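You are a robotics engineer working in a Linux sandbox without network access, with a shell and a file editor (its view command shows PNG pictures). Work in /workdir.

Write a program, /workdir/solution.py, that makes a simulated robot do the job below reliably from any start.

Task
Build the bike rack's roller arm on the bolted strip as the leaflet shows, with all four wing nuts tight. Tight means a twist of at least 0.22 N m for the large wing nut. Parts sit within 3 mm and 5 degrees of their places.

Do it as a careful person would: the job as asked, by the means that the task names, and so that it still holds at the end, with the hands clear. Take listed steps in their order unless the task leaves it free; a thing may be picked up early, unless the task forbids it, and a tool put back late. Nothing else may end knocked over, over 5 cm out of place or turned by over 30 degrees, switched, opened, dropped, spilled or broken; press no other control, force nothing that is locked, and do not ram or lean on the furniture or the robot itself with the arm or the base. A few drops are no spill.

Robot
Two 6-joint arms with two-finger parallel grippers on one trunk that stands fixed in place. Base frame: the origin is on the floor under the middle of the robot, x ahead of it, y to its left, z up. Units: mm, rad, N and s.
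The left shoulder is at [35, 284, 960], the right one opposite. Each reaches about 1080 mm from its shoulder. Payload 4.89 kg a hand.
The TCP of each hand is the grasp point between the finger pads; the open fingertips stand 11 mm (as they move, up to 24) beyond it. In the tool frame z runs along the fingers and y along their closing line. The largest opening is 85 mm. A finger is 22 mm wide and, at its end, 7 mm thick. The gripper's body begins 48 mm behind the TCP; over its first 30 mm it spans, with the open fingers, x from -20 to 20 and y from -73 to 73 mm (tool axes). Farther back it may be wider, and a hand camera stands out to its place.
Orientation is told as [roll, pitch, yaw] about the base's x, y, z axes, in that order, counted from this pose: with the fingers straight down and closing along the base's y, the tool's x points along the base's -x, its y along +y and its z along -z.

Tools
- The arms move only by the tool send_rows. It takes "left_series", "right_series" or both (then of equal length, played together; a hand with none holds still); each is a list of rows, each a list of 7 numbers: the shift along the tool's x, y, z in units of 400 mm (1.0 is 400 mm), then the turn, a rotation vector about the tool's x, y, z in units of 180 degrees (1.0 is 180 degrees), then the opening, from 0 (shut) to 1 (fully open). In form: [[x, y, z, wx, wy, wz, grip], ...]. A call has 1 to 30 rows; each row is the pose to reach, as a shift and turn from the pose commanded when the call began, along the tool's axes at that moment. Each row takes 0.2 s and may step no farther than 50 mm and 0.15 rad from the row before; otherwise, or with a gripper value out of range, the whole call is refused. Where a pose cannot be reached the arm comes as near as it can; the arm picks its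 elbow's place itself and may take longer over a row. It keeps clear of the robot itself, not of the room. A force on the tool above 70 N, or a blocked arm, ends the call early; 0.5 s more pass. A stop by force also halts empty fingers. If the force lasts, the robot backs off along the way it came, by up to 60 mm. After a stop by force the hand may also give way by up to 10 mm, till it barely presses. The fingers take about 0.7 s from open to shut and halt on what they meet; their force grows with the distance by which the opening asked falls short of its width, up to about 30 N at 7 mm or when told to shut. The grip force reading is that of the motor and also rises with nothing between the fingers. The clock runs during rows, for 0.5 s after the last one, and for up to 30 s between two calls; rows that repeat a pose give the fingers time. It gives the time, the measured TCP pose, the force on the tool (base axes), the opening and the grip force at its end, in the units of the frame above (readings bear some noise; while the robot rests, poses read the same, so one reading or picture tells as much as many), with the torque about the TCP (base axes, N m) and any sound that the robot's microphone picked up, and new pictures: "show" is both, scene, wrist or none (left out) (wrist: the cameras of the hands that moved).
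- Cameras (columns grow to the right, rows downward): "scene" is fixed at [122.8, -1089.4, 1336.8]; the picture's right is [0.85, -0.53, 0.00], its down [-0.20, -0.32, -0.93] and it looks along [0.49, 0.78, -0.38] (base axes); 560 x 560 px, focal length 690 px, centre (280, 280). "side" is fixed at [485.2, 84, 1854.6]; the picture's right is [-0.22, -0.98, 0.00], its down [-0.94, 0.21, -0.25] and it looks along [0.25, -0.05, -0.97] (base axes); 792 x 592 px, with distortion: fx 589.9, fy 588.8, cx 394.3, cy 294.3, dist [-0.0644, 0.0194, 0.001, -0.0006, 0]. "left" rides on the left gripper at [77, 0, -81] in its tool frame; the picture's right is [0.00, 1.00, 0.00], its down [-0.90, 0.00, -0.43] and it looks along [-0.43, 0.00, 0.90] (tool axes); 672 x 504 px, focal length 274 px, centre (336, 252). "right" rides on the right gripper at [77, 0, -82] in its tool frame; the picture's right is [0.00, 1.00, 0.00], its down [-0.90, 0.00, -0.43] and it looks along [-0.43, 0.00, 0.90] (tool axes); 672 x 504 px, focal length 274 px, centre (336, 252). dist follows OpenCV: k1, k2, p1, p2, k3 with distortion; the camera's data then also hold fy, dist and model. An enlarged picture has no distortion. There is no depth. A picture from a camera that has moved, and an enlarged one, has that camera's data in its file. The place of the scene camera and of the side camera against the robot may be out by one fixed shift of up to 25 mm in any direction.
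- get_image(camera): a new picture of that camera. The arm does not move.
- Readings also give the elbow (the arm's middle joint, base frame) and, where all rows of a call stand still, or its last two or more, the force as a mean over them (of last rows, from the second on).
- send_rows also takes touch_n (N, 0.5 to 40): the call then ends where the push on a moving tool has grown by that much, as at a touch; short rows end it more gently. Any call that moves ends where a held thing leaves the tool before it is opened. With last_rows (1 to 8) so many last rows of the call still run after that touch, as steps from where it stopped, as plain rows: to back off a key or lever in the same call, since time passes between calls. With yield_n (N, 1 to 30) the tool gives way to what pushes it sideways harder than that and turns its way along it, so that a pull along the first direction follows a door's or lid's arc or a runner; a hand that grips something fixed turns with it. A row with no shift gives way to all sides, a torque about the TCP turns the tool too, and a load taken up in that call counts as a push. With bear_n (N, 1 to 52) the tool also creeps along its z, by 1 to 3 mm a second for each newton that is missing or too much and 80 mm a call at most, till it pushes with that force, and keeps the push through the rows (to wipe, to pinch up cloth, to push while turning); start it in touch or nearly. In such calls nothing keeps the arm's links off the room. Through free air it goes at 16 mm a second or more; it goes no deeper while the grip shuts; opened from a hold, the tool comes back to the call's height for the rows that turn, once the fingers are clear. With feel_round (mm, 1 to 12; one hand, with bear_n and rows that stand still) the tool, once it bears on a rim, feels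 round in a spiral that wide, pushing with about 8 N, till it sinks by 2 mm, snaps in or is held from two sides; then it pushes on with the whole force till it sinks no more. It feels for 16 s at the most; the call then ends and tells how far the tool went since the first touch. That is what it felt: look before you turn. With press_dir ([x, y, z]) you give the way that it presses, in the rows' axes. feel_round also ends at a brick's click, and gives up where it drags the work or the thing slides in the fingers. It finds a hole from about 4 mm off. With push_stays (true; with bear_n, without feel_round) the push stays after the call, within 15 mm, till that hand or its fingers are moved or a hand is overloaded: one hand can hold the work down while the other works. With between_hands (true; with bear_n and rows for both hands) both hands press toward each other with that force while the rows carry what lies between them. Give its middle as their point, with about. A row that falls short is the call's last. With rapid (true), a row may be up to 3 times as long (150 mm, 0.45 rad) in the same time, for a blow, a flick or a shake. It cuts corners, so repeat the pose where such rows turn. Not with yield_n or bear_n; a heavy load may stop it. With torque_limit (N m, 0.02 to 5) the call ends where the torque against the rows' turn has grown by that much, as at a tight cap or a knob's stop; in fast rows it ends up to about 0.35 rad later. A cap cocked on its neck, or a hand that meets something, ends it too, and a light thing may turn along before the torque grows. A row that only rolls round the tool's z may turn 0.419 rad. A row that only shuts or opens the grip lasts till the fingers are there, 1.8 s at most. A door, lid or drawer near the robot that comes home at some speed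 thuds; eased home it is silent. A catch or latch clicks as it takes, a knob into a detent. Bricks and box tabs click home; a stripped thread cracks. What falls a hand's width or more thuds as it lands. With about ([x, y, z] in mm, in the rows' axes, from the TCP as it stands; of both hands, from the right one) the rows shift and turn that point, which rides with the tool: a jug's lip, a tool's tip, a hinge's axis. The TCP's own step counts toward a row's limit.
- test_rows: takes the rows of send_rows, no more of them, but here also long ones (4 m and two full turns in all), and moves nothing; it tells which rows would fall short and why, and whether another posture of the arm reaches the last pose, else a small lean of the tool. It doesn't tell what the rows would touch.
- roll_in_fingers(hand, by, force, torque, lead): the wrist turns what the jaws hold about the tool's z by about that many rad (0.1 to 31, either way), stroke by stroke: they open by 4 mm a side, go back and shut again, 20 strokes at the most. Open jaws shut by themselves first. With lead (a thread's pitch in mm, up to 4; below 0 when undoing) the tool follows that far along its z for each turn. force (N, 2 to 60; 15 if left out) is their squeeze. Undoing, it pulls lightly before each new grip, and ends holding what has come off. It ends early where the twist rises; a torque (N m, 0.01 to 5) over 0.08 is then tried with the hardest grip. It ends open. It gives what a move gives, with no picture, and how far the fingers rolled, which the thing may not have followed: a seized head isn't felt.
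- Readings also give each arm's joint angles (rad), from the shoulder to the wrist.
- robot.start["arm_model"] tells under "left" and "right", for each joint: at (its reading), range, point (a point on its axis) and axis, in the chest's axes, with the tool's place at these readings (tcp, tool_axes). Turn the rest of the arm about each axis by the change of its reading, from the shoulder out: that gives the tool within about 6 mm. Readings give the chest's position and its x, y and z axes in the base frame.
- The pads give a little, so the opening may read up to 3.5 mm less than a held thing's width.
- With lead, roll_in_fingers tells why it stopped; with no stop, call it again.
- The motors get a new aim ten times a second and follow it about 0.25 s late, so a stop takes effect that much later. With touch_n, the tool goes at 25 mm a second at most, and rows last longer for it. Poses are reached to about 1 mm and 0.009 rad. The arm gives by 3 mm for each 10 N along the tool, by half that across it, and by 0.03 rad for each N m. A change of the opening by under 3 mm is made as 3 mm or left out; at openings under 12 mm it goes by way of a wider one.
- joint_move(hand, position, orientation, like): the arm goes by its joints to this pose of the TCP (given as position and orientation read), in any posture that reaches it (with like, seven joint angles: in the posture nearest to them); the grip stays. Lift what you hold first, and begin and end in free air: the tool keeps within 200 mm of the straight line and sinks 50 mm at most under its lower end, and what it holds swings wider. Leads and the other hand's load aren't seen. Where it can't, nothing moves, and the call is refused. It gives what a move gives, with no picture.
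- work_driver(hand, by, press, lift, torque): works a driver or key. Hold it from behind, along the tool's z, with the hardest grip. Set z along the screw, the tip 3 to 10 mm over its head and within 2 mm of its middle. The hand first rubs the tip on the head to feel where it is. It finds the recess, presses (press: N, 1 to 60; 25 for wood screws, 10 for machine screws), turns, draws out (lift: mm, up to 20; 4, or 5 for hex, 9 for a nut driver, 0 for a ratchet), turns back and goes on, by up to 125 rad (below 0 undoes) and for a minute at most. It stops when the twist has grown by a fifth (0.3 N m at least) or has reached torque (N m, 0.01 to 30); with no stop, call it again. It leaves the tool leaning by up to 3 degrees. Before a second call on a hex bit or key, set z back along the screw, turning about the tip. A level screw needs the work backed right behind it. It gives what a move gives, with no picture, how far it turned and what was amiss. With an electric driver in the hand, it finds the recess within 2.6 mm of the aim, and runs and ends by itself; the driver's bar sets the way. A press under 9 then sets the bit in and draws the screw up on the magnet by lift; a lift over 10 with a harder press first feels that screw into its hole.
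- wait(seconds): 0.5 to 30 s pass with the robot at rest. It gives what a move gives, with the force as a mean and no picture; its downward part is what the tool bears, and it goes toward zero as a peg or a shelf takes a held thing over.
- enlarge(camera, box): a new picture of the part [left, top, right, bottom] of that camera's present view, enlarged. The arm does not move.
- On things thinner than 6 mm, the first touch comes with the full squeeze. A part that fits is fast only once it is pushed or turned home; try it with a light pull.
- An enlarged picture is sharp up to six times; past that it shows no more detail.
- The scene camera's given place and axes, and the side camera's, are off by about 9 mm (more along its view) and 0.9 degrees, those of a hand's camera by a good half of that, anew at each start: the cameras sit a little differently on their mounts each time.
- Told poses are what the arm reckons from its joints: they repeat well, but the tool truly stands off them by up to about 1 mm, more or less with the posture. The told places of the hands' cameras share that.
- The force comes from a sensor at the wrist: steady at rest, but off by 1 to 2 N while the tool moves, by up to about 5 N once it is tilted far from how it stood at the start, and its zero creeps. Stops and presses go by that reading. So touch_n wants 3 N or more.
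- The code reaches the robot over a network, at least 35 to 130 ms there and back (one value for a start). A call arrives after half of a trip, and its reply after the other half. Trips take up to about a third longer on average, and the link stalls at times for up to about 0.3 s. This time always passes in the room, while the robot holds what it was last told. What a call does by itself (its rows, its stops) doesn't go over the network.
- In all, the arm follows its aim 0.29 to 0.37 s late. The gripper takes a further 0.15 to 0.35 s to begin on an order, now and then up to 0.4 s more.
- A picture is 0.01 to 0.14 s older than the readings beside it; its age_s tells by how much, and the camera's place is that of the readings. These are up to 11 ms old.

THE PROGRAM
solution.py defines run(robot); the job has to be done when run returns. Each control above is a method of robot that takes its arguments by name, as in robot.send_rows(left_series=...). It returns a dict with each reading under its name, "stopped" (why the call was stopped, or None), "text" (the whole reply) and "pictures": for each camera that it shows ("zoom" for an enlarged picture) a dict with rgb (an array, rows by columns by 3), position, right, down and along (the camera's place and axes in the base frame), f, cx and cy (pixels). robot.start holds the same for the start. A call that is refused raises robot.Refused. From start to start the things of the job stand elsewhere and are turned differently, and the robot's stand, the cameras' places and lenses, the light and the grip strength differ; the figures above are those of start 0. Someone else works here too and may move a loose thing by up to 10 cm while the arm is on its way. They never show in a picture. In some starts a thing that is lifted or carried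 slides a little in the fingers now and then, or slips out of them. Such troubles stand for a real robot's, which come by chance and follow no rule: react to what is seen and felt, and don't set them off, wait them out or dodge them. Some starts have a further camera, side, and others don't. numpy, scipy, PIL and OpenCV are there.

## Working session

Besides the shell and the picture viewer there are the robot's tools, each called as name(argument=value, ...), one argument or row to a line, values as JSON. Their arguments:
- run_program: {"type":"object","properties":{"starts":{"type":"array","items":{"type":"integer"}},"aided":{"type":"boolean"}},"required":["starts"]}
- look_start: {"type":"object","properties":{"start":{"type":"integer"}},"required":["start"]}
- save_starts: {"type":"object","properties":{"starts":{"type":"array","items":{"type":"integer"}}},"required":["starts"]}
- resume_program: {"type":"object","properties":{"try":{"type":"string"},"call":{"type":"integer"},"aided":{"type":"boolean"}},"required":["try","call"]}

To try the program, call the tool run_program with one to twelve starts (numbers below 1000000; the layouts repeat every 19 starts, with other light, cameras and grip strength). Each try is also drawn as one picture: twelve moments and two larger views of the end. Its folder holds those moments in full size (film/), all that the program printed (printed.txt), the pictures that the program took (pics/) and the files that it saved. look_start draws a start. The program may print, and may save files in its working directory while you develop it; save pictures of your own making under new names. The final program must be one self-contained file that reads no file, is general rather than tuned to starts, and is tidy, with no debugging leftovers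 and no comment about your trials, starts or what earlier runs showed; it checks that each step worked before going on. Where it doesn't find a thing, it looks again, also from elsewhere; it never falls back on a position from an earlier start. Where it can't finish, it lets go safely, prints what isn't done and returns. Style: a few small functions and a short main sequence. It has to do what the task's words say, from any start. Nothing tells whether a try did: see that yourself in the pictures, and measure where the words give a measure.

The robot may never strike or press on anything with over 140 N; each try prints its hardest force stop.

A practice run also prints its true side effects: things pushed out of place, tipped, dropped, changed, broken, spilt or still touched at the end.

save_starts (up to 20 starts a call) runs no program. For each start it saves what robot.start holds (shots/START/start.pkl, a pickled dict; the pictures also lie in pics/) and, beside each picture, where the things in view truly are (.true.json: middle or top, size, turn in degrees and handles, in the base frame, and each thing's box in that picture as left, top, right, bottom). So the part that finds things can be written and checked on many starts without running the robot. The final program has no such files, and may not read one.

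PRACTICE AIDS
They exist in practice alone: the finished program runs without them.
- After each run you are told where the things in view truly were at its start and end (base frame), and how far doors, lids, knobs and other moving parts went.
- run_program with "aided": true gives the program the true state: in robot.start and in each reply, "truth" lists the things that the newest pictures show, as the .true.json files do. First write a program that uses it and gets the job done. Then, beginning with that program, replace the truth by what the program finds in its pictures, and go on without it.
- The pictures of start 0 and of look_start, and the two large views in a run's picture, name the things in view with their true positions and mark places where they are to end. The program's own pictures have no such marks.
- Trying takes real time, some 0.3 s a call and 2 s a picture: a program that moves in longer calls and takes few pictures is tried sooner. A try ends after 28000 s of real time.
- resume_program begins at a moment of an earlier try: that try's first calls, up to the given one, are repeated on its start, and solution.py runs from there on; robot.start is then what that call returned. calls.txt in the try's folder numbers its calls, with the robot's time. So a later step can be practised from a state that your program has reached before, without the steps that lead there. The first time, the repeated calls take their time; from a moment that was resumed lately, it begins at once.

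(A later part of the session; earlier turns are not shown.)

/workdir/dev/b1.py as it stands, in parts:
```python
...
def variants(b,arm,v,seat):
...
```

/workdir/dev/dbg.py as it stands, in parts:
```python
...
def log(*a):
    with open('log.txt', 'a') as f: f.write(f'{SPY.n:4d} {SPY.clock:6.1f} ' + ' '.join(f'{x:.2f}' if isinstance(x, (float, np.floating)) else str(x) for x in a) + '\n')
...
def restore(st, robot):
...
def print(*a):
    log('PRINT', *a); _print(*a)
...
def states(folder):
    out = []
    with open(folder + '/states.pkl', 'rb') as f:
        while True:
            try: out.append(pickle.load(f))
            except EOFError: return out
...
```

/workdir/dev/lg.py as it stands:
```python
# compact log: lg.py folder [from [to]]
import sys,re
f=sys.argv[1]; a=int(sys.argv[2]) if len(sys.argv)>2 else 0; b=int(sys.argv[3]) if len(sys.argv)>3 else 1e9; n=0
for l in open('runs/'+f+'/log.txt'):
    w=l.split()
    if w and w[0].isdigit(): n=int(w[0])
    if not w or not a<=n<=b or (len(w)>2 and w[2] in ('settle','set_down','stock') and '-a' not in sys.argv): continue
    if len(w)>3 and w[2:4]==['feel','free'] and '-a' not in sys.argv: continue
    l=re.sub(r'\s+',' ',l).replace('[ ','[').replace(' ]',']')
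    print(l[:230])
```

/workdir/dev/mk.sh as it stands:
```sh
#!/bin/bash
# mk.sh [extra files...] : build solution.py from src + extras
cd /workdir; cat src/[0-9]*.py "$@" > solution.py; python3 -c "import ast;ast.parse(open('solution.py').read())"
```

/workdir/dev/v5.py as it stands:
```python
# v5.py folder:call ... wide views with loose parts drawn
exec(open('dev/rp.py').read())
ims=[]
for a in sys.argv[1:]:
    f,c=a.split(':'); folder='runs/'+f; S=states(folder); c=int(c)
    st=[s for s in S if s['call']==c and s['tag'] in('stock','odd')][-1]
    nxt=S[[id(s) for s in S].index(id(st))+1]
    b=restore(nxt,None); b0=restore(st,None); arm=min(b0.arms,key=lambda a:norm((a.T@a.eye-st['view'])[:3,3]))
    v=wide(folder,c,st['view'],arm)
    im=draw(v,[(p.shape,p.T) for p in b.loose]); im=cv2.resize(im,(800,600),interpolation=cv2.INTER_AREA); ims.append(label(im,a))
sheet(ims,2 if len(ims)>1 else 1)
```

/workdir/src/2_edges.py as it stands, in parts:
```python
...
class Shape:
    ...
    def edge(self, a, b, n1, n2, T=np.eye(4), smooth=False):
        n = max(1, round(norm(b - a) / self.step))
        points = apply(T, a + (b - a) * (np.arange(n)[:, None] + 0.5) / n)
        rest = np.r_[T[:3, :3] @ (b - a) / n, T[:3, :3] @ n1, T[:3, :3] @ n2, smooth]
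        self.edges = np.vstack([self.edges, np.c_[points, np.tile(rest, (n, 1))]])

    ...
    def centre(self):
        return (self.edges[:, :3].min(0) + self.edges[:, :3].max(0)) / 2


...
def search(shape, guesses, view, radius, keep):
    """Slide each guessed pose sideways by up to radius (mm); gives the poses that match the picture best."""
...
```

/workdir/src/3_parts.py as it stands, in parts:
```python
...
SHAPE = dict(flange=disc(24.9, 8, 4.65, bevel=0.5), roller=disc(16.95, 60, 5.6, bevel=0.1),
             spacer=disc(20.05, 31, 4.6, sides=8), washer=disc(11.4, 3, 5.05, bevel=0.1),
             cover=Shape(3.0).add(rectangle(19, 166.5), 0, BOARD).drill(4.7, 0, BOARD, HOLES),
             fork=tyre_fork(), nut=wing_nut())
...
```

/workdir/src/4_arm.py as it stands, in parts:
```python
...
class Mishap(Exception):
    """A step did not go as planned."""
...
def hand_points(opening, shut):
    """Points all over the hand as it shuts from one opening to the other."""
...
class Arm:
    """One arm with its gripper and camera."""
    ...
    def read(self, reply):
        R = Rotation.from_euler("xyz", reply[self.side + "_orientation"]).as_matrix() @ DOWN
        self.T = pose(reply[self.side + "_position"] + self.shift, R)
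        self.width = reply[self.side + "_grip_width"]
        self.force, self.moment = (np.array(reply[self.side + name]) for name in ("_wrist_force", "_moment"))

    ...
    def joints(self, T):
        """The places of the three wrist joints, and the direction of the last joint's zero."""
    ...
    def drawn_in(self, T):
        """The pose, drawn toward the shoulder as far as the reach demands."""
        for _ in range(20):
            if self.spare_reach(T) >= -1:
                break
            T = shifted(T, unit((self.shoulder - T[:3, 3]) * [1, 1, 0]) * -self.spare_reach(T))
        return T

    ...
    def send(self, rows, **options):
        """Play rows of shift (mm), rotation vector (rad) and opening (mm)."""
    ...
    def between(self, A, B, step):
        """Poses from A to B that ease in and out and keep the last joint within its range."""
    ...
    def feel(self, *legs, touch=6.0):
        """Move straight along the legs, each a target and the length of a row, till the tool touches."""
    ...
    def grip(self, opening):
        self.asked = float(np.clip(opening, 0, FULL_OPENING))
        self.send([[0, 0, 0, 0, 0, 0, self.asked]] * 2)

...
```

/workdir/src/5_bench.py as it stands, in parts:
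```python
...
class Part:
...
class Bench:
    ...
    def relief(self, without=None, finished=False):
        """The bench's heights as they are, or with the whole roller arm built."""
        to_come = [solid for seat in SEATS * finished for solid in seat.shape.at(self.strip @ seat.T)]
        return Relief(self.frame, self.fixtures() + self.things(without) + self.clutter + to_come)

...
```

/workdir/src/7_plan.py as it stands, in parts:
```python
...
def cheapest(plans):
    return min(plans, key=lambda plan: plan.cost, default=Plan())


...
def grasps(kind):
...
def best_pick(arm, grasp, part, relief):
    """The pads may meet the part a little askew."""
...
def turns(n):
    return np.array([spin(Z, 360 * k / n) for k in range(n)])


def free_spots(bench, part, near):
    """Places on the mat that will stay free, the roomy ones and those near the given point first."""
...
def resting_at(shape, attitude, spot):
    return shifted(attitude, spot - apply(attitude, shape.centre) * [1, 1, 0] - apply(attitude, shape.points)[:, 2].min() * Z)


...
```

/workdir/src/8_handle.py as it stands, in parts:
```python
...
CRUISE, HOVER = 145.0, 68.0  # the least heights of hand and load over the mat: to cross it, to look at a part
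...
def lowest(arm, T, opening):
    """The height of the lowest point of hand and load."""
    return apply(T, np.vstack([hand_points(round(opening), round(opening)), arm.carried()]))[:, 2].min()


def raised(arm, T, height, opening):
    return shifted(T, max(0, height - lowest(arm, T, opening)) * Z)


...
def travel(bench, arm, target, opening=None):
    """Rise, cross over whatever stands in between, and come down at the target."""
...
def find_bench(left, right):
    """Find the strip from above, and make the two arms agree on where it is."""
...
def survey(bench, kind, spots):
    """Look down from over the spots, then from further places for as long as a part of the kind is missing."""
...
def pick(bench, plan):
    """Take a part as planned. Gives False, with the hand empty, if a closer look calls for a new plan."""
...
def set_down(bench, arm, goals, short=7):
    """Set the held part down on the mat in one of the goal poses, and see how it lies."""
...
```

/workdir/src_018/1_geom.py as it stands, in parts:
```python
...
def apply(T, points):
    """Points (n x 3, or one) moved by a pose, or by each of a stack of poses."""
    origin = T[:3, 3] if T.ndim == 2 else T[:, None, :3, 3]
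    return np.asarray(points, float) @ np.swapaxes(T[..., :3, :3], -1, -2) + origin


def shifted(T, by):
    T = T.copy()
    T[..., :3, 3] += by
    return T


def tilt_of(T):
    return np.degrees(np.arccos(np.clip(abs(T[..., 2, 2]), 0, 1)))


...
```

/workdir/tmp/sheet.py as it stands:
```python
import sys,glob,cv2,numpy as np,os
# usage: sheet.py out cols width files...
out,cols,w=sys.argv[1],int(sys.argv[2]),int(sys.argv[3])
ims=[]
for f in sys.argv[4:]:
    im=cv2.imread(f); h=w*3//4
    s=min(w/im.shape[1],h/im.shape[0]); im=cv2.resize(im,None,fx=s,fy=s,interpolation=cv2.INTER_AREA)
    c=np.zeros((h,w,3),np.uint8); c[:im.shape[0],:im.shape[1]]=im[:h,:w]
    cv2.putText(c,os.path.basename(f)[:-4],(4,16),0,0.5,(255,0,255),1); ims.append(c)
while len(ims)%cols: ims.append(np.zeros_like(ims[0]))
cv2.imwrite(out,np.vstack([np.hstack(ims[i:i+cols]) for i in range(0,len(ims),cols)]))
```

```bash
cd /workdir; cat > tmp/a.py <<'E'
exec(open('dev/rp.py').read())
for f,cs in (('5146',((527,21),(549,22),(700,25))),('5142',((520,19),)),('5136',((528,0),))):
    S=states('runs/021_start'+f)
    for c,row in cs:
        st0=[s for s in S if s['call']<c][-1]; st=[s for s in S if s['call']>c][0]
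        b=restore(st0,None); b1=restore(st,None)
        T=[p.misses[-1] for p in b1.loose if p.misses][-1]; arm=b.arms[0]; arm.width=38
        target=arm.drawn_in(raised(arm,T,b.frame[2,3]+HOVER,38))
        up,over=(arm.drawn_in(raised(arm,t,b.frame[2,3]+CRUISE,38)) for t in (arm.T,target))
        P=arm.between(up,over,42)+arm.between(over,target,42)
        print(f,c,len(P),'row',row)
        for k in (row-3,row-1,row+1):
            if 0<=k<len(P):
                H=apply(P[k],hand_points(38,38)); print('  ',P[k][:3,3],'hand x max',H[:,0].max().round()-b.frame[0,3].round(),'y max',H[:,1].max().round()-b.frame[1,3].round(),(arm.joints(P[k])[0]-b.frame[:3,3]).round().tolist())
E
OMP_NUM_THREADS=1 timeout 200 python3 tmp/a.py; grep "STOP " runs/021_start5136/log.txt | cut -c1-170; ls runs/021_start5146/film | head -20
```

```text
5146 527 21 row 21
   [961.23 407.47 904.04] hand x max 211.0 y max 634.0 [[129.0, 623.0, 373.0], [32.0, 598.0, 378.0], [-1.0, 728.0, 378.0]]
   [961.23 407.47 847.01] hand x max 211.0 y max 634.0 [[129.0, 623.0, 315.0], [32.0, 598.0, 321.0], [-1.0, 728.0, 321.0]]
5146 549 22 row 22
   [955.82 407.99 901.75] hand x max 208.0 y max 632.0 [[137.0, 623.0, 371.0], [41.0, 599.0, 382.0], [8.0, 729.0, 382.0]]
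   [962.26 407.9  844.72] hand x max 215.0 y max 632.0 [[144.0, 623.0, 314.0], [47.0, 599.0, 325.0], [15.0, 729.0, 325.0]]
5146 700 25 row 25
   [951.92 413.9  902.3 ] hand x max 200.0 y max 656.0 [[109.0, 645.0, 362.0], [13.0, 618.0, 366.0], [-24.0, 746.0, 366.0]]
   [951.92 413.9  845.26] hand x max 200.0 y max 656.0 [[109.0, 645.0, 305.0], [13.0, 618.0, 309.0], [-24.0, 746.0, 309.0]]
5142 520 26 row 19
   [900.05 467.7  949.02] hand x max 173.0 y max 616.0 [[88.0, 565.0, 433.0], [-8.0, 539.0, 420.0], [-43.0, 668.0, 420.0]]
   [953.41 462.23 934.8 ] hand x max 227.0 y max 612.0 [[137.0, 563.0, 418.0], [41.0, 538.0, 403.0], [8.0, 668.0, 403.0]]
   [988.92 458.59 925.33] hand x max 263.0 y max 610.0 [[170.0, 561.0, 408.0], [74.0, 538.0, 391.0], [42.0, 668.0, 391.0]]
5136 528 36 row 0
   [ 672.09  102.07 1129.6 ] hand x max 55.0 y max 238.0 [[-1.0, 168.0, 621.0], [-97.0, 196.0, 620.0], [-59.0, 324.0, 620.0]]
 528 1227.1 STOP stopped in row 3 (left hand): the force on the tool passed its limit at 70 N (the readings are from after the stop); the commanded pose is now the measur
 529 1229.8 STOP stopped in row 11 (left hand): the force on the tool passed its limit at 70 N (the readings are from after the stop); the commanded pose is now the measu
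 531 1237.7 STOP stopped in row 7 (left hand): the force on the tool passed its limit at 70 N (the readings are from after the stop); the commanded pose is now the measur
 532 1239.3 STOP stopped in row 5 (left hand): the force on the tool passed its limit at 70 N (the readings are from after the stop); the commanded pose is now the measur
 534 1247.0 STOP stopped in row 10 (left hand): the force on the tool passed its limit at 70 N (the readings are from after the stop); the commanded pose is now the measu
 535 1249.4 STOP stopped in row 9 (left hand): the force on the tool passed its limit at 70 N (the readings are from after the stop); the commanded pose is now the measur
 537 1256.7 STOP stopped in row 7 (left hand): the force on the tool passed its limit at 70 N (the readings are from after the stop); the commanded pose is now the measur
 538 1258.6 STOP stopped in row 7 (left hand): the force on the tool passed its limit at 70 N (the readings are from after the stop); the commanded pose is now the measur
 540 1266.7 STOP stopped in row 10 (left hand): the force on the tool passed its limit at 71 N (the readings are from after the stop); the commanded pose is now the measu
 541 1269.0 STOP stopped in row 9 (left hand): the force on the tool passed its limit at 70 N (the readings are from after the stop); the commanded pose is now the measur
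 543 1276.5 STOP stopped in row 6 (left hand): the force on the tool passed its limit at 70 N (the readings are from after the stop); the commanded pose is now the measur
 544 1278.6 STOP stopped in row 8 (left hand): the arm was blocked; the commanded pose is now the measured one [-0.4 -1.1 -0.9]
 546 1286.2 STOP stopped in row 7 (left hand): the force on the tool passed its limit at 70 N (the readings are from after the stop); the commanded pose is now the measur
 547 1288.7 STOP stopped in row 6 (left hand): the arm was blocked; the commanded pose is now the measured one [ 0.6 -0.6 -2. ]
 549 1295.7 STOP stopped in row 6 (left hand): the arm was blocked; the commanded pose is now the measured one [-0.3 -2.3 -1.7]
 550 1297.8 STOP stopped in row 4 (left hand): the arm was blocked (hand on something outside); the commanded pose is now the measured one [ 0.6 -0.8 -2.6]
 552 1306.1 STOP stopped in row 12 (left hand): the force on the tool passed its limit at 70 N (the readings are from after the stop); the commanded pose is now the measu
00_0s.png
01_89s.png
02_155s.png
03_222s.png
04_348s.png
05_542s.png
06_840s.png
07_1094s.png
08_1354s.png
09_1586s.png
10_1951s.png
11_2393s.png
```

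look_start(
  start=16,
)

```text
clock: 0.0
left_position: [522.3, 204.1, 1094.1]
left_orientation: [0.0, 0.0, 0.0]
left_wrist_force: [0.0, 0.0, 0.0]
left_moment: [0.0, 0.0, 0.0]
left_grip_width: 85.1
left_gripper_force: 0.0
left_joint angles: [0.171, 0.007, 0.0, 1.688, 1.696, 1.571, 0.171]
left_elbow: [62.2, 413.1, 1385.0]
right_position: [675.3, -360.8, 1018.3]
right_orientation: [0.0, 0.0, 0.0]
right_wrist_force: [0.0, 0.0, 0.0]
right_moment: [0.0, 0.0, 0.0]
right_grip_width: 85.1
right_gripper_force: 0.2
right_joint angles: [-0.122, 0.302, 0.0, 1.541, 1.843, 1.571, -0.122]
right_elbow: [186.0, -428.0, 1366.2]
chest position: [-0.1, 0.1, 960.0]
chest axes: [[1.0, 0.0, 0.0], [0.0, 1.0, 0.0], [0.0, 0.0, 1.0]]
pictures: runs/022_start16/pics/000_scene.png, runs/022_start16/pics/000_right.png, runs/022_start16/pics/000_left.png, runs/022_start16/pics/000_side.png
```

```bash
cd /workdir; python3 tmp/sheet.py tmp/s1.png 2 700 runs/022_start16/pics/000_scene.png runs/022_start16/pics/000_side.png; python3 dev/lg.py 021_start5136 515 533 | cut -c1-200
```

```text
 516 1194.8 seated 0 0.79 d[0.5 -0.2 -0.1] a[-0. 0.1 -0.] 
 516 1194.8 === seat 15 washer [-141.5 107.] cpu 133 14:02:33 
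 516 1194.8 pick washer right cost 316 tilt 15 twist 55 open 38 grasp 7 
 519 1203.5 locate washer 26 0.00 d[0. 0. 0.] a[0. 0. 0.] at [-1. 162.4 108.7] r-0 e90 
 519 1203.5 PRINT Trying again: the washer is not where it was. 
 525 1215.0 odd 0.6s washer (np.float64(0.68), array([231., 509., -2.]), 53) 
 525 1215.0 pick washer left cost 107 tilt 66 twist 69 open 34 grasp 2 
 528 1227.1 STOP stopped in row 3 (left hand): the force on the tool passed its limit at 70 N (the readings are from after the stop); the commanded pose is now the measured one [-0.9 0. -3.2] 
 528 1227.1 PRINT Trying again: stopped in row 3 (left hand): the force on the tool passed its limit at 70 N (the readings are from after the stop); the commanded pose is now the measured one. 
 529 1229.8 STOP stopped in row 11 (left hand): the force on the tool passed its limit at 70 N (the readings are from after the stop); the commanded pose is now the measured one [-0.7 -1.8 -0.2] 
 529 1229.8 pick washer left cost 227 tilt 66 twist 69 open 34 grasp 2 
 531 1237.7 STOP stopped in row 7 (left hand): the force on the tool passed its limit at 70 N (the readings are from after the stop); the commanded pose is now the measured one [-3.1 -4.6 -2.3] 
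 531 1237.7 PRINT Trying again: stopped in row 7 (left hand): the force on the tool passed its limit at 70 N (the readings are from after the stop); the commanded pose is now the measured one. 
 532 1239.3 STOP stopped in row 5 (left hand): the force on the tool passed its limit at 70 N (the readings are from after the stop); the commanded pose is now the measured one [-0.6 -1.4 -1.5] 
 532 1239.3 pick washer left cost 258 tilt 71 twist 122 open 34 grasp 9 
```

View /workdir/tmp/s1.png

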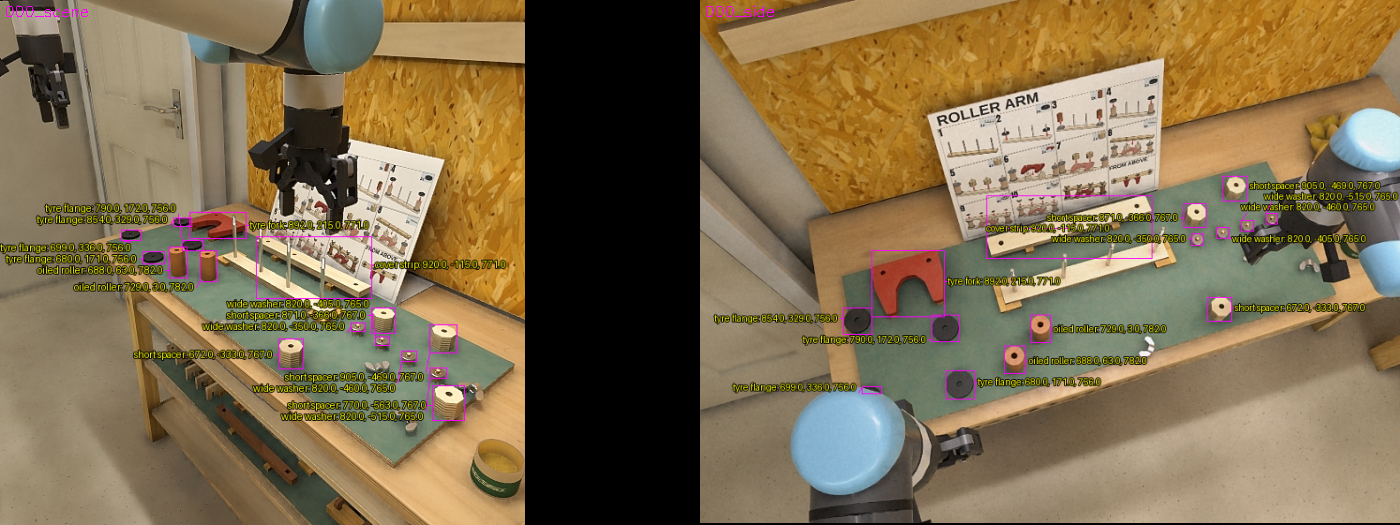

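```bash
cd /workdir
for f in $(grep -l "left the" runs/0[12]*/log.txt); do grep -B4 -A6 "PRINT.*left the fingers" $f | grep -v "settle\|feel free" | cut -c1-190 | sed "s|^|$(echo $f | cut -c6-18) |" | grep "pick \|picked\|left the\|locate" ; echo; done 2>/dev/null | cut -c1-200 | head -70
```

```text
015_start0/lo  420  866.7   locate spacer 7 0.78 d[ 0.3 -0.1  0.5] a[-0.  -0.1 -0.1] at [ -68.9 -348.6   16.4]
015_start0/lo  421  869.1   picked True w 36.60 of 37
015_start0/lo  422  871.1 PRINT Trying again: the spacer left the fingers.
015_start0/lo  439  898.1 pick spacer right cost 2 tilt 0 twist -8 open 51 grasp 0 
015_start0/lo  442  904.2   locate spacer 26 0.81 d[-0.2  0.5  0.6] a[-0.3  0.2  0. ] at [ -66.7 -440.3   15.9]
015_start0/lo  571 1167.2   locate nut 7 0.86 d[-2.3 -0.4  0.8] a[ 0.1 -0.1 -0.3] at [-107.1 -222.7    8.9]
015_start0/lo  574 1172.0   picked True w 39.20 of 39.40
015_start0/lo  575 1173.3 PRINT Trying again: the nut left the fingers.
015_start0/lo  592 1201.1 pick nut right cost 73 tilt 1 twist 28 open 53 grasp 7 relay
015_start0/lo  595 1211.1   locate nut 26 0.72 d[ 0.4 -0.2 -0.3] a[-1.3  1.5  0.4] at [ -89.  -226.4   10.9]
015_start0/lo  833 1790.1   locate nut 7 0.78 d[0.1 0.8 1.7] a[-0.6 -2.2  0.6] at [-148.4 -429.2    8.1]
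015_start0/lo  837 1795.7   picked True w 35.90 of 34.56
015_start0/lo  838 1797.2 PRINT Trying again: the nut left the fingers.
015_start0/lo  855 1826.4 pick nut right cost 188 tilt 45 twist -16 open 53 grasp 10 relay
015_start0/lo  858 1836.6   locate nut 26 0.52 d[  6.6 -17.6  -0. ] a[ -0.5   0.1 153.9] at [-136.5 -631.6   -4. ]
015_start0/lo  858 1836.6   picked False w 53.30 of 39.40
015_start0/lo 1121 2433.6   locate nut 7 0.81 d[-0.8  1.9  0.7] a[ 0.1 -0.1  0.3] at [-108.  -172.1    8.8]
015_start0/lo 1125 2439.9   picked True w 39.20 of 39.40
015_start0/lo 1127 2448.0 PRINT Trying again: the nut left the fingers.

015_start1/lo  491  975.2   locate nut 7 0.79 d[ 0.6  0.1 -1.5] a[-0.8  4.5 -0.2] at [-146.8 -432.3    5.7]
015_start1/lo  495  981.4   picked True w 39.60 of 39.40
015_start1/lo  497  989.3 PRINT Trying again: the nut left the fingers.
015_start1/lo  502  992.9 pick nut right cost 177 tilt 44 twist -22 open 53 grasp 10 relay
015_start1/lo  505 1005.1   locate nut 26 0.56 d[  0.7 -19.5   3.2] a[ 22.8   6.2 159.5] at [-142.7 -631.6   -0.7]
015_start1/lo  505 1005.1   picked False w 53.70 of 39.40
015_start1/lo  505 1005.1 pick nut right cost 206 tilt 46 twist 28 open 53 grasp 11 relay
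015_start1/lo  509 1024.7   locate nut 26 0.71 d[ 0.1 -0.   1.3] a[-1.6  0.8 -2.3] at [ -78.5 -369.2    7.6]

015_start5/lo  437  964.2   locate nut 7 0.78 d[-0.5  0.3  1.5] a[-1.6  3.2 -1.5] at [  49.3 -277.8    8.1]
015_start5/lo  440  968.6   picked True w 32.60 of 34.68
015_start5/lo  441  973.0 PRINT Trying again: the nut left the fingers.

015_start9/lo  683 1292.7   locate nut 7 0.81 d[-0.2 -0.1 -0.6] a[ 0.3  0.8 -0.9] at [ -68.2 -431.3    7.3]
015_start9/lo  685 1296.1   picked True w 39.20 of 39.40
015_start9/lo  689 1309.8 PRINT Trying again: the nut left the fingers.


016_start11/l   41   93.6   picked True w 39.20 of 39.80
016_start11/l   44  104.6 PRINT the nut left the fingers
016_start11/l   44  104.6 pick nut right cost 135 tilt 0 twist -125 open 54 grasp pinch relay
016_start11/l   47  113.0   locate nut 26 0.80 d[-0.7  1.2 -0.4] a[-10.2 -14.5  -0.4] at [ 111.1 -308.8    7.8] r-18 e-0
016_start11/l   47  113.0   picked False w 54.50 of 39.80
016_start11/l   47  113.0 pick nut right cost 163 tilt 0 twist -126 open 54 grasp pinch relay

016_start14/l   41   86.3   picked True w 39.20 of 39.80
016_start14/l   45  100.5 PRINT the nut left the fingers
016_start14/l   45  100.5 pick nut right cost 123 tilt 0 twist 35 open 54 grasp pinch relay
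016_start14/l   48  108.5   locate nut 26 0.76 d[-0.2  0.2  0. ] a[-14.9  -5.6   2.2] at [-108.1 -336.     8.5] r17 e-0
016_start14/l   48  108.5   picked False w 53.60 of 39.80
016_start14/l   48  108.5 pick nut right cost 126 tilt 0 twist 37 open 54 grasp pinch relay
016_start14/l   73  162.6   picked True w 39.20 of 39.80
016_start14/l   77  175.4 PRINT the nut left the fingers
016_start14/l   77  175.4 pick nut right cost 191 tilt 0 twist -133 open 50 grasp pinch relay
016_start14/l   80  183.1   locate nut 26 0.74 d[ 0.3  0.6 -0.1] a[-1.3 -0.5 -0.4] at [ -44.8 -359.8    8. ] r18 e-0
016_start14/l   82  187.4   locate nut 7 0.74 d[-0.7 -0.1 -0.1] a[-0.2 -0.4 -0.2] at [ -45.4 -359.9    7.9] r18 e0

017_start7/lo   25   66.9   picked True w 40.30 of 39.80
017_start7/lo   27   79.3 PRINT the nut left the fingers
017_start7/lo   27   79.3 pick nut right cost 139 tilt 0 twist -1 open 54 grasp pinch40 relay
017_start7/lo   30   87.4   locate nut 26 0.76 d[0.7 2.5 0.6] a[-16.8   5.5   0.3] at [-126.2 -440.2    8.6] r17 e-0
017_start7/lo   30   87.4   picked False w 53.60 of 39.80
017_start7/lo   30   87.4 pick nut right cost 157 tilt 13 twist -6 open 54 grasp pinch40L relay
017_start7/lo   33   91.4   locate nut 26 0.76 d[ 0.  -0.1 -0.3] a[-0.7 -0.1 -0.5] at [-126.2 -440.4    8.3] r18 e-0

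018_start7/lo  122  259.6   picked True w 48.50 of 50
018_start7/lo  124  266.9 PRINT Trying again: the flange left the fingers.
018_start7/lo  129  273.2 pick flange left cost 108 tilt 59 twist -164 open 64 grasp 5 
018_start7/lo  133  286.0   locate flange 26 0.53 d[ 6.  19.9  0.1] a[-0.1 -0.8  0.5] at [-19.5  17.5  24.9] r0 e15
018_start7/lo  133  286.0   picked False w 64.00 of 50
```

```bash
cd /workdir; for f in $(grep -l "left the" runs/018*/log.txt runs/021*/log.txt); do grep -B4 -A9 "PRINT.*left the fingers" $f | grep -v "settle\|feel free" | cut -c1-190 | sed "s|^|$(echo $f | cut -c6-18) |" | grep "left the\|locate\|STOP" | sed 's/d\[.*at/at/; s/; the commanded.*//' ; echo; done 2>/dev/null | cut -c1-140 | head -60
```

```text
018_start7/lo  124  266.9 PRINT Trying again: the flange left the fingers.
018_start7/lo  133  286.0   locate flange 26 0.53 at [-19.5  17.5  24.9] r0 e15
018_start7/lo  136  289.9   locate flange 26 0.64 at [-18.2   1.7  24.9] r1 e17

021_start5142  633 1384.3 PRINT Trying again: the nut left the fingers.
021_start5142  646 1409.7   locate nut 26 0.71 at [-140.1 -343.5    8.3] r18 e0
021_start5142  648 1414.4   locate nut 7 0.71 at [-140.  -343.1    8.2] r18 e-0
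021_start5142  815 1809.0 PRINT Trying again: the nut left the fingers.
021_start5142  839 1878.5   locate nut 26 0.88 at [-79.  145.9   7.3] r2 e-26

021_start5145  639 1321.4   locate washer 7 0.81 at [  -3.4 -260.2    1.2] r-0 e90
021_start5145  642 1325.6 PRINT Trying again: the washer left the fingers.
021_start5145  650 1340.4   locate washer 26 0.90 at [ -11.6 -255.2    1.2] r-0 e90
021_start5145  652 1344.9   locate washer 7 0.83 at [ -11.3 -255.     1.3] r0 e90
021_start5145  654 1350.7 PRINT Trying again: the washer left the fingers.
021_start5145  662 1362.7   locate washer 26 0.67 at [   0.8 -140.6  109. ] r-9 e81
021_start5145  664 1365.4   locate washer 7 0.73 at [   0.4 -141.   109.7] r-9 e81

021_start96/l  571 1218.7 PRINT Trying again: the nut left the fingers.
021_start96/l  579 1229.0   locate nut 26 0.73 at [-140.3 -166.6    7.6] r18 e0
021_start96/l  582 1233.0   locate nut 26 0.74 at [-140.4 -167.     8. ] r18 e1
021_start96/l  584 1237.5   locate nut 7 0.75 at [-140.6 -166.5    8.1] r18 e0

021_start97/l   87  193.6   locate roller 7 0.70 at [-65.3  81.6  31.6] r0 e89
021_start97/l   90  198.4 PRINT Trying again: the roller left the fingers.
021_start97/l   98  207.4   locate roller 26 0.72 at [-65.   80.3  32.4] r0 e89
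021_start97/l  100  210.9   locate roller 7 0.71 at [-65.3  80.   31.3] r0 e89
021_start97/l  135  292.2 PRINT Trying again: the flange left the fingers.
021_start97/l  145  318.4   locate flange 26 0.77 at [-71.  283.    3.8] r0 e90
021_start97/l  148  322.4   locate flange 26 0.72 at [-71.1 283.    4.1] r0 e90
021_start97/l  150  326.7   locate flange 7 0.77 at [-71.2 283.    3.7] r0 e90
```

```bash
cd /workdir; cat > dev/e10.py <<'E'

import re
def _run(robot):
    global BENCH
    seed = int(re.search(r'start(\d+)', os.getcwd()).group(1)); rng = np.random.default_rng(seed)
    b = BENCH = find_bench(Arm(robot, "left"), Arm(robot, "right")); arm = b.arms[1]
    G = grasps('washer'); variants = 'ABCDE'
    def drop_somewhere():
        spots = free_spots(b, Part('washer', np.eye(4)), apply(b.frame, [-60, -300, 0]))
        spot = spots[rng.integers(3)]
        set_down(b, arm, np.array([resting_at(SHAPE['washer'], T, spot) for T in turns(24)]))
    part = None
    for n in range(11):
        v = variants[(n + seed) % 5]
        try:
            if part is None or part not in b.loose:
                part = [p for p in b.loose if p.kind == 'washer' and p.centre[2] - b.frame[2, 3] > 8][0]
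                plan = best_pick(arm, G[0], part, b.relief(part)); plan.part = part
                pick(b, plan); drop_somewhere()
            plan = cheapest(best_pick(arm, g, part, b.relief(part)) for g in G[5:10]); plan.part = part; plan.opening = 31.0
            take = Arm.take
            def mytake(arm, part):
                z0 = arm.T[2, 3]
                if v in 'ABE':
                    arm.feel((shifted(arm.T, -4 * Z), 0.7), touch=4 if v != 'E' else 8)
                    z1 = arm.T[2, 3]; f1 = arm.force[2]
                    arm.grip(21 if v == 'B' else 0)
                else:
                    arm.send([[0, 0, 0, 0, 0, 0, 31]] * 5, bear_n=6); z1 = arm.T[2, 3]; f1 = arm.force[2]
                    arm.asked = 21.0 if v == 'D' else 0.0
                    arm.send([[0, 0, 0, 0, 0, 0, arm.asked]] * 3, bear_n=6)
                log('RES', v, 'tilt %.0f' % tilt_of(arm.T), 'tip %.1f' % (lowest(arm, arm.T, 24) - b.frame[2, 3]), 'sank %.1f' % (z0 - z1), 'f', f1, arm.force[2], 'w', arm.width)
                if not 20 < arm.width < 26.5:
                    arm.grip(40); raise Mishap('missed')
                arm.load = part
            Arm.take = mytake
            try:
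                if not pick(b, plan): continue
            finally: Arm.take = take
            travel(b, arm, arm.drawn_in(raised(arm, shifted(arm.T, [0, rng.choice([-150, 150]), 0]), b.frame[2, 3] + 150, arm.width)))
            log('RES', v, 'carried', arm.width)
            drop_somewhere(); log('RES', v, 'OK')
        except Mishap as e:
            log('RES', v, 'FAIL', e); arm.load = None
            if part in b.loose: b.loose.remove(part)
            arm.grip(40); travel(b, arm, raised(arm, arm.T, b.frame[2, 3] + 150, 40))
            survey(b, 'cover', [part.centre])
            flat = [p for p in b.loose if p.kind == 'washer' and p.centre[2] - b.frame[2, 3] < 5]
            part = flat[0] if flat else None
E
bash dev/mk.sh dev/dbg.py dev/e10.py
```

```text
(no output)
```

run_program(
  starts=[5,6,13,1,17],
)

```text
start 5: the program ran to its end; ended at 385 s after 192 calls; force stops 0; side effects: none; picture: runs/023_start5/film.png
truly, at the start (base frame, mm): tyre flange middle [499.0, 384.0, 756.0], turned 123.0 degrees; tyre flange middle [528.0, 81.0, 756.0], turned -171.0 degrees; oiled roller middle [649.0, 167.0, 782.0], turned 37.0 degrees; tyre flange middle [674.0, 358.0, 756.0], turned -166.0 degrees; tyre flange middle [523.0, 284.0, 756.0], turned 11.0 degrees; oiled roller middle [614.0, 98.0, 782.0], turned 26.0 degrees; short spacer middle [510.0, -184.0, 767.0], turned -59.0 degrees; short spacer middle [801.0, -414.0, 767.0], turned -45.0 degrees; short spacer middle [523.0, -476.0, 767.0], turned 87.0 degrees; short spacer middle [587.0, -492.0, 767.0], turned 56.0 degrees; tyre fork middle [742.0, 265.0, 771.0], turned -90.0 degrees; cover strip middle [770.0, -65.0, 771.0], turned -90.0 degrees; wide washer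 middle [670.0, -300.0, 765.0], turned -90.0 degrees; wide washer middle [670.0, -355.0, 765.0], turned -90.0 degrees; wide washer middle [670.0, -410.0, 765.0], turned -90.0 degrees; wide washer middle [670.0, -465.0, 765.0], turned -90.0 degrees
truly, at the end (base frame, mm): tyre flange middle [499.0, 384.0, 756.0], turned 123.0 degrees; tyre flange middle [528.0, 81.0, 756.0], turned -171.0 degrees; oiled roller middle [649.0, 167.0, 782.0], turned 37.0 degrees; tyre flange middle [674.0, 358.0, 756.0], turned -166.0 degrees; tyre flange middle [523.0, 284.0, 756.0], turned 11.0 degrees; oiled roller middle [614.0, 98.0, 782.0], turned 26.0 degrees; short spacer middle [510.0, -184.0, 767.0], turned -59.0 degrees; short spacer middle [801.0, -414.0, 767.0], turned -45.0 degrees; short spacer middle [523.0, -476.0, 767.0], turned 87.0 degrees; short spacer middle [587.0, -492.0, 767.0], turned 56.0 degrees; tyre fork middle [742.0, 265.0, 771.0], turned -90.0 degrees; cover strip middle [770.0, -65.0, 771.0], turned -90.0 degrees; wide washer middle [519.0, -90.0, 753.0], turned -57.0 degrees; wide washer middle [670.0, -355.0, 765.0], turned -90.0 degrees; wide washer middle [670.0, -410.0, 765.0], turned -90.0 degrees; wide washer middle [670.0, -465.0, 765.0], turned -90.0 degrees

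start 6: the program ran to its end; ended at 373 s after 192 calls; force stops 0; side effects: none; picture: runs/023_start6/film.png
truly, at the start (base frame, mm): tyre flange middle [614.0, 268.0, 756.0], turned 29.0 degrees; tyre flange middle [490.0, 370.0, 756.0], turned 34.0 degrees; oiled roller middle [602.0, 45.0, 782.0], turned 135.0 degrees; tyre flange middle [738.0, 386.0, 756.0], turned -147.0 degrees; tyre flange middle [491.0, 243.0, 756.0], turned 53.0 degrees; oiled roller middle [546.0, 100.0, 782.0], turned -90.0 degrees; short spacer middle [557.0, -253.0, 767.0], turned 151.0 degrees; short spacer middle [755.0, -419.0, 767.0], turned -90.0 degrees; short spacer middle [755.0, -357.0, 767.0], turned -90.0 degrees; short spacer middle [747.0, -511.0, 767.0], turned 85.0 degrees; tyre fork middle [742.0, 265.0, 771.0], turned -90.0 degrees; cover strip middle [770.0, -65.0, 771.0], turned -90.0 degrees; wide washer middle [670.0, -300.0, 765.0], turned -90.0 degrees; wide washer middle [670.0, -355.0, 765.0], turned -90.0 degrees; wide washer middle [670.0, -410.0, 765.0], turned -90.0 degrees; wide washer middle [670.0, -465.0, 765.0], turned -90.0 degrees
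truly, at the end (base frame, mm): tyre flange middle [614.0, 268.0, 756.0], turned 29.0 degrees; tyre flange middle [490.0, 370.0, 756.0], turned 34.0 degrees; oiled roller middle [602.0, 45.0, 782.0], turned 135.0 degrees; tyre flange middle [738.0, 386.0, 756.0], turned -147.0 degrees; tyre flange middle [491.0, 243.0, 756.0], turned 53.0 degrees; oiled roller middle [546.0, 100.0, 782.0], turned -90.0 degrees; short spacer middle [557.0, -253.0, 767.0], turned 151.0 degrees; short spacer middle [755.0, -419.0, 767.0], turned -90.0 degrees; short spacer middle [755.0, -357.0, 767.0], turned -90.0 degrees; short spacer middle [747.0, -511.0, 767.0], turned 85.0 degrees; tyre fork middle [742.0, 265.0, 771.0], turned -90.0 degrees; cover strip middle [770.0, -65.0, 771.0], turned -90.0 degrees; wide washer middle [740.0, -290.0, 753.0], turned -38.0 degrees; wide washer middle [670.0, -355.0, 765.0], turned -90.0 degrees; wide washer middle [670.0, -410.0, 765.0], turned -90.0 degrees; wide washer middle [670.0, -465.0, 765.0], turned -90.0 degrees

start 13: the program ran to its end; ended at 384 s after 191 calls; force stops 0; side effects: none; picture: runs/023_start13/film.png
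truly, at the start (base frame, mm): tyre flange middle [561.0, 48.0, 756.0], turned 111.0 degrees; tyre flange middle [714.0, 289.0, 756.0], turned 75.0 degrees; oiled roller middle [659.0, 175.0, 782.0], turned 126.0 degrees; tyre flange middle [556.0, 321.0, 756.0], turned 33.0 degrees; tyre flange middle [533.0, 143.0, 755.0], turned -171.0 degrees; oiled roller middle [794.0, 182.0, 782.0], turned 4.0 degrees; short spacer middle [805.0, -245.0, 767.0], turned -90.0 degrees; short spacer middle [622.0, -293.0, 767.0], turned 178.0 degrees; short spacer middle [790.0, -343.0, 767.0], turned -76.0 degrees; short spacer middle [656.0, -456.0, 767.0], turned -77.0 degrees; tyre fork middle [792.0, 315.0, 771.0], turned -90.0 degrees; cover strip middle [820.0, -15.0, 771.0], turned -90.0 degrees; wide washer middle [720.0, -250.0, 765.0], turned -90.0 degrees; wide washer middle [720.0, -305.0, 765.0], turned -90.0 degrees; wide washer middle [720.0, -360.0, 765.0], turned -90.0 degrees; wide washer middle [720.0, -415.0, 765.0], turned -90.0 degrees
truly, at the end (base frame, mm): tyre flange middle [561.0, 48.0, 756.0], turned 111.0 degrees; tyre flange middle [714.0, 289.0, 756.0], turned 75.0 degrees; oiled roller middle [659.0, 175.0, 782.0], turned 126.0 degrees; tyre flange middle [556.0, 321.0, 756.0], turned 33.0 degrees; tyre flange middle [530.0, 143.0, 754.0], turned -170.0 degrees; oiled roller middle [794.0, 182.0, 782.0], turned 4.0 degrees; short spacer middle [805.0, -245.0, 767.0], turned -90.0 degrees; short spacer middle [622.0, -293.0, 767.0], turned 178.0 degrees; short spacer middle [790.0, -343.0, 767.0], turned -76.0 degrees; short spacer middle [656.0, -456.0, 767.0], turned -77.0 degrees; tyre fork middle [792.0, 315.0, 771.0], turned -90.0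 degrees; cover strip middle [820.0, -15.0, 771.0], turned -90.0 degrees; wide washer middle [659.0, -240.0, 753.0], turned -108.0 degrees; wide washer middle [720.0, -305.0, 765.0], turned -90.0 degrees; wide washer middle [720.0, -360.0, 765.0], turned -90.0 degrees; wide washer middle [720.0, -415.0, 765.0], turned -90.0 degrees

start 1: the program ran to its end; ended at 353 s after 187 calls; force stops 0; side effects: none; picture: runs/023_start1/film.png
truly, at the start (base frame, mm): tyre flange middle [728.0, 294.0, 756.0], turned 54.0 degrees; tyre flange middle [829.0, 287.0, 756.0], turned -2.0 degrees; oiled roller middle [650.0, -18.0, 782.0], turned 73.0 degrees; tyre flange middle [592.0, 157.0, 756.0], turned 46.0 degrees; tyre flange middle [617.0, -84.0, 756.0], turned -18.0 degrees; oiled roller middle [714.0, -25.0, 782.0], turned -1.0 degrees; short spacer middle [825.0, -397.0, 767.0], turned -78.0 degrees; short spacer middle [836.0, -548.0, 767.0], turned 6.0 degrees; short spacer middle [855.0, -457.0, 767.0], turned -90.0 degrees; short spacer middle [887.0, -614.0, 767.0], turned -171.0 degrees; tyre fork middle [842.0, 165.0, 771.0], turned -90.0 degrees; cover strip middle [870.0, -165.0, 771.0], turned -90.0 degrees; wide washer middle [770.0, -400.0, 765.0], turned -90.0 degrees; wide washer middle [770.0, -455.0, 765.0], turned -90.0 degrees; wide washer middle [770.0, -510.0, 765.0], turned -90.0 degrees; wide washer middle [770.0, -565.0, 765.0], turned -90.0 degrees
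truly, at the end (base frame, mm): tyre flange middle [728.0, 294.0, 756.0], turned 54.0 degrees; tyre flange middle [829.0, 287.0, 756.0], turned -1.0 degrees; oiled roller middle [650.0, -18.0, 782.0], turned 73.0 degrees; tyre flange middle [592.0, 157.0, 756.0], turned 46.0 degrees; tyre flange middle [617.0, -84.0, 756.0], turned -18.0 degrees; oiled roller middle [714.0, -25.0, 782.0], turned -1.0 degrees; short spacer middle [825.0, -397.0, 767.0], turned -78.0 degrees; short spacer middle [836.0, -548.0, 767.0], turned 6.0 degrees; short spacer middle [855.0, -457.0, 767.0], turned -90.0 degrees; short spacer middle [887.0, -614.0, 767.0], turned -171.0 degrees; tyre fork middle [842.0, 165.0, 771.0], turned -90.0 degrees; cover strip middle [870.0, -165.0, 771.0], turned -90.0 degrees; wide washer middle [708.0, -490.0, 753.0], turned -160.0 degrees; wide washer middle [770.0, -455.0, 765.0], turned -90.0 degrees; wide washer middle [770.0, -510.0, 765.0], turned -90.0 degrees; wide washer middle [770.0, -565.0, 765.0], turned -90.0 degrees

start 17: the program ran to its end; ended at 384 s after 192 calls; force stops 0; side effects: none; picture: runs/023_start17/film.png
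truly, at the start (base frame, mm): tyre flange middle [869.0, 271.0, 756.0], turned -74.0 degrees; tyre flange middle [692.0, 223.0, 756.0], turned 44.0 degrees; oiled roller middle [692.0, 52.0, 782.0], turned -27.0 degrees; tyre flange middle [668.0, 145.0, 756.0], turned -169.0 degrees; tyre flange middle [653.0, -121.0, 756.0], turned -159.0 degrees; oiled roller middle [752.0, 17.0, 782.0], turned 99.0 degrees; short spacer middle [745.0, -380.0, 767.0], turned -4.0 degrees; short spacer middle [934.0, -523.0, 767.0], turned -26.0 degrees; short spacer middle [767.0, -538.0, 767.0], turned 103.0 degrees; short spacer middle [871.0, -490.0, 767.0], turned 63.0 degrees; tyre fork middle [892.0, 165.0, 771.0], turned -90.0 degrees; cover strip middle [920.0, -165.0, 771.0], turned -90.0 degrees; wide washer middle [820.0, -400.0, 765.0], turned -90.0 degrees; wide washer middle [820.0, -455.0, 765.0], turned -90.0 degrees; wide washer middle [820.0, -510.0, 765.0], turned -90.0 degrees; wide washer middle [820.0, -565.0, 765.0], turned -90.0 degrees
truly, at the end (base frame, mm): tyre flange middle [869.0, 271.0, 756.0], turned -74.0 degrees; tyre flange middle [692.0, 223.0, 756.0], turned 44.0 degrees; oiled roller middle [692.0, 52.0, 782.0], turned -27.0 degrees; tyre flange middle [668.0, 145.0, 756.0], turned -169.0 degrees; tyre flange middle [653.0, -121.0, 756.0], turned -159.0 degrees; oiled roller middle [752.0, 17.0, 782.0], turned 99.0 degrees; short spacer middle [745.0, -380.0, 767.0], turned -4.0 degrees; short spacer middle [934.0, -523.0, 767.0], turned -26.0 degrees; short spacer middle [767.0, -538.0, 767.0], turned 103.0 degrees; short spacer middle [871.0, -490.0, 767.0], turned 63.0 degrees; tyre fork middle [892.0, 165.0, 771.0], turned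 -90.0 degrees; cover strip middle [920.0, -165.0, 771.0], turned -90.0 degrees; wide washer middle [714.0, -291.0, 753.0], turned -62.0 degrees; wide washer middle [820.0, -455.0, 765.0], turned -90.0 degrees; wide washer middle [820.0, -510.0, 765.0], turned -90.0 degrees; wide washer middle [820.0, -565.0, 765.0], turned -90.0 degrees
```

```bash
cd /workdir; cat runs/023_*/log.txt | grep RES | awk '{$1="";$2="";$3="";print}' | sort | awk '/OK|carried/{c[$1" "$2]++; next} {print} END{for(k in c) print k,c[k]}' | cut -c1-70 | awk 'NR%2==0 || /OK|FAIL|carried/'; grep -h "hold" runs/023_start5/log.txt | cut -c1-140 | head -8
```

```text
   A tilt 0 tip -0.1 sank 1.2 f 0.60 1.90 w 22.80
   A tilt 0 tip 0.1 sank 1.2 f 0.60 1.80 w 23.40
   A tilt 0 tip 0.3 sank 0.9 f 0.30 1.50 w 23.10
   A tilt 0 tip 0.6 sank 1.0 f 1.30 2.00 w 22.90
   A tilt 1 tip 0.3 sank 0.8 f 0.50 2.00 w 23.40
   B FAIL the washer left the fingers
   B tilt 0 tip 0.0 sank 0.0 f 0.90 2.70 w 23.10
   B tilt 0 tip 0.3 sank 0.5 f 0.90 2.90 w 22.80
   B tilt 0 tip 0.3 sank 1.2 f 1.00 3.10 w 23.10
   B tilt 0 tip 0.4 sank 1.2 f 0.50 2.20 w 22.90
   B tilt 1 tip -0.1 sank 1.0 f 0.90 3.30 w 22.80
   B tilt 1 tip 0.1 sank 1.3 f 0.50 1.40 w 23.10
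   C FAIL the washer left the fingers
   C tilt 0 tip -0.2 sank 1.5 f 5.80 4.60 w 22.80
   C tilt 0 tip 0.1 sank 1.3 f 5.60 5.80 w 22.80
   C tilt 0 tip 0.2 sank 0.8 f 7.00 5.80 w 23.50
   C tilt 0 tip 0.3 sank 1.1 f 4.90 6.40 w 23.70
   C tilt 0 tip 0.4 sank 0.9 f 4.70 6.70 w 22.90
   C tilt 1 tip -0.1 sank 1.0 f 5.50 5.90 w 22.80
   D tilt 0 tip -0.1 sank 0.8 f 5.20 5.30 w 22.80
   D tilt 0 tip 0.1 sank 1.4 f 5.00 6.80 w 23.70
   D tilt 0 tip 0.2 sank 0.9 f 6.20 6.80 w 23.10
   D tilt 0 tip 0.3 sank 1.5 f 6.90 6.30 w 22.80
   D tilt 0 tip 0.5 sank 0.8 f 5.10 7.70 w 22.90
   E FAIL the washer left the fingers
   E tilt 0 tip -0.1 sank 1.1 f 5.30 7.00 w 23.10
   E tilt 0 tip 0.1 sank 0.5 f 6.70 9.20 w 23.40
   E tilt 0 tip 0.3 sank 1.0 f 7.20 9.10 w 22.80
   E tilt 0 tip 0.4 sank 1.1 f 7.00 7.20 w 22.90
   E tilt 1 tip 0.1 sank 0.6 f 7.50 7.30 w 23.70
B OK 11
C OK 10
D OK 11
C carried 10
B carried 11
E OK 9
A carried 11
A OK 11
E carried 9
D carried 11
  23   62.5   hold True tight 0.77 broad 0.81 d[ 0.1  0.  -0.1] a[ 0.2 -0.1 -0. ] w 22.80
  38   91.8   hold True tight 0.81 broad 0.81 d[-0. -0.  0.] a[0.1 0.  0. ] w 22.80
  53  120.6   hold True tight 0.79 broad 0.81 d[-0.  -0.   0.1] a[0.1 0.1 0. ] w 22.80
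  68  149.3   hold True tight 0.79 broad 0.80 d[-0.5 -0.   0. ] a[0.  0.3 0. ] w 22.80
  83  179.7   hold True tight 0.79 broad 0.79 d[-0.2 -0.  -0. ] a[-0.  -0.2  0. ] w 22.80
  98  207.2   hold True tight 0.82 broad 0.83 d[-0.4  0.  -0. ] a[ 0.  -0.2  0. ] w 23.10
 113  234.6   hold True tight 0.79 broad 0.79 d[-0.2  0.   0. ] a[ 0.1  0.2 -0. ] w 22.80
 128  263.7   hold True tight 0.82 broad 0.82 d[ 0.1 -0.  -0. ] a[ 0.  -0.2 -0. ] w 22.80
```

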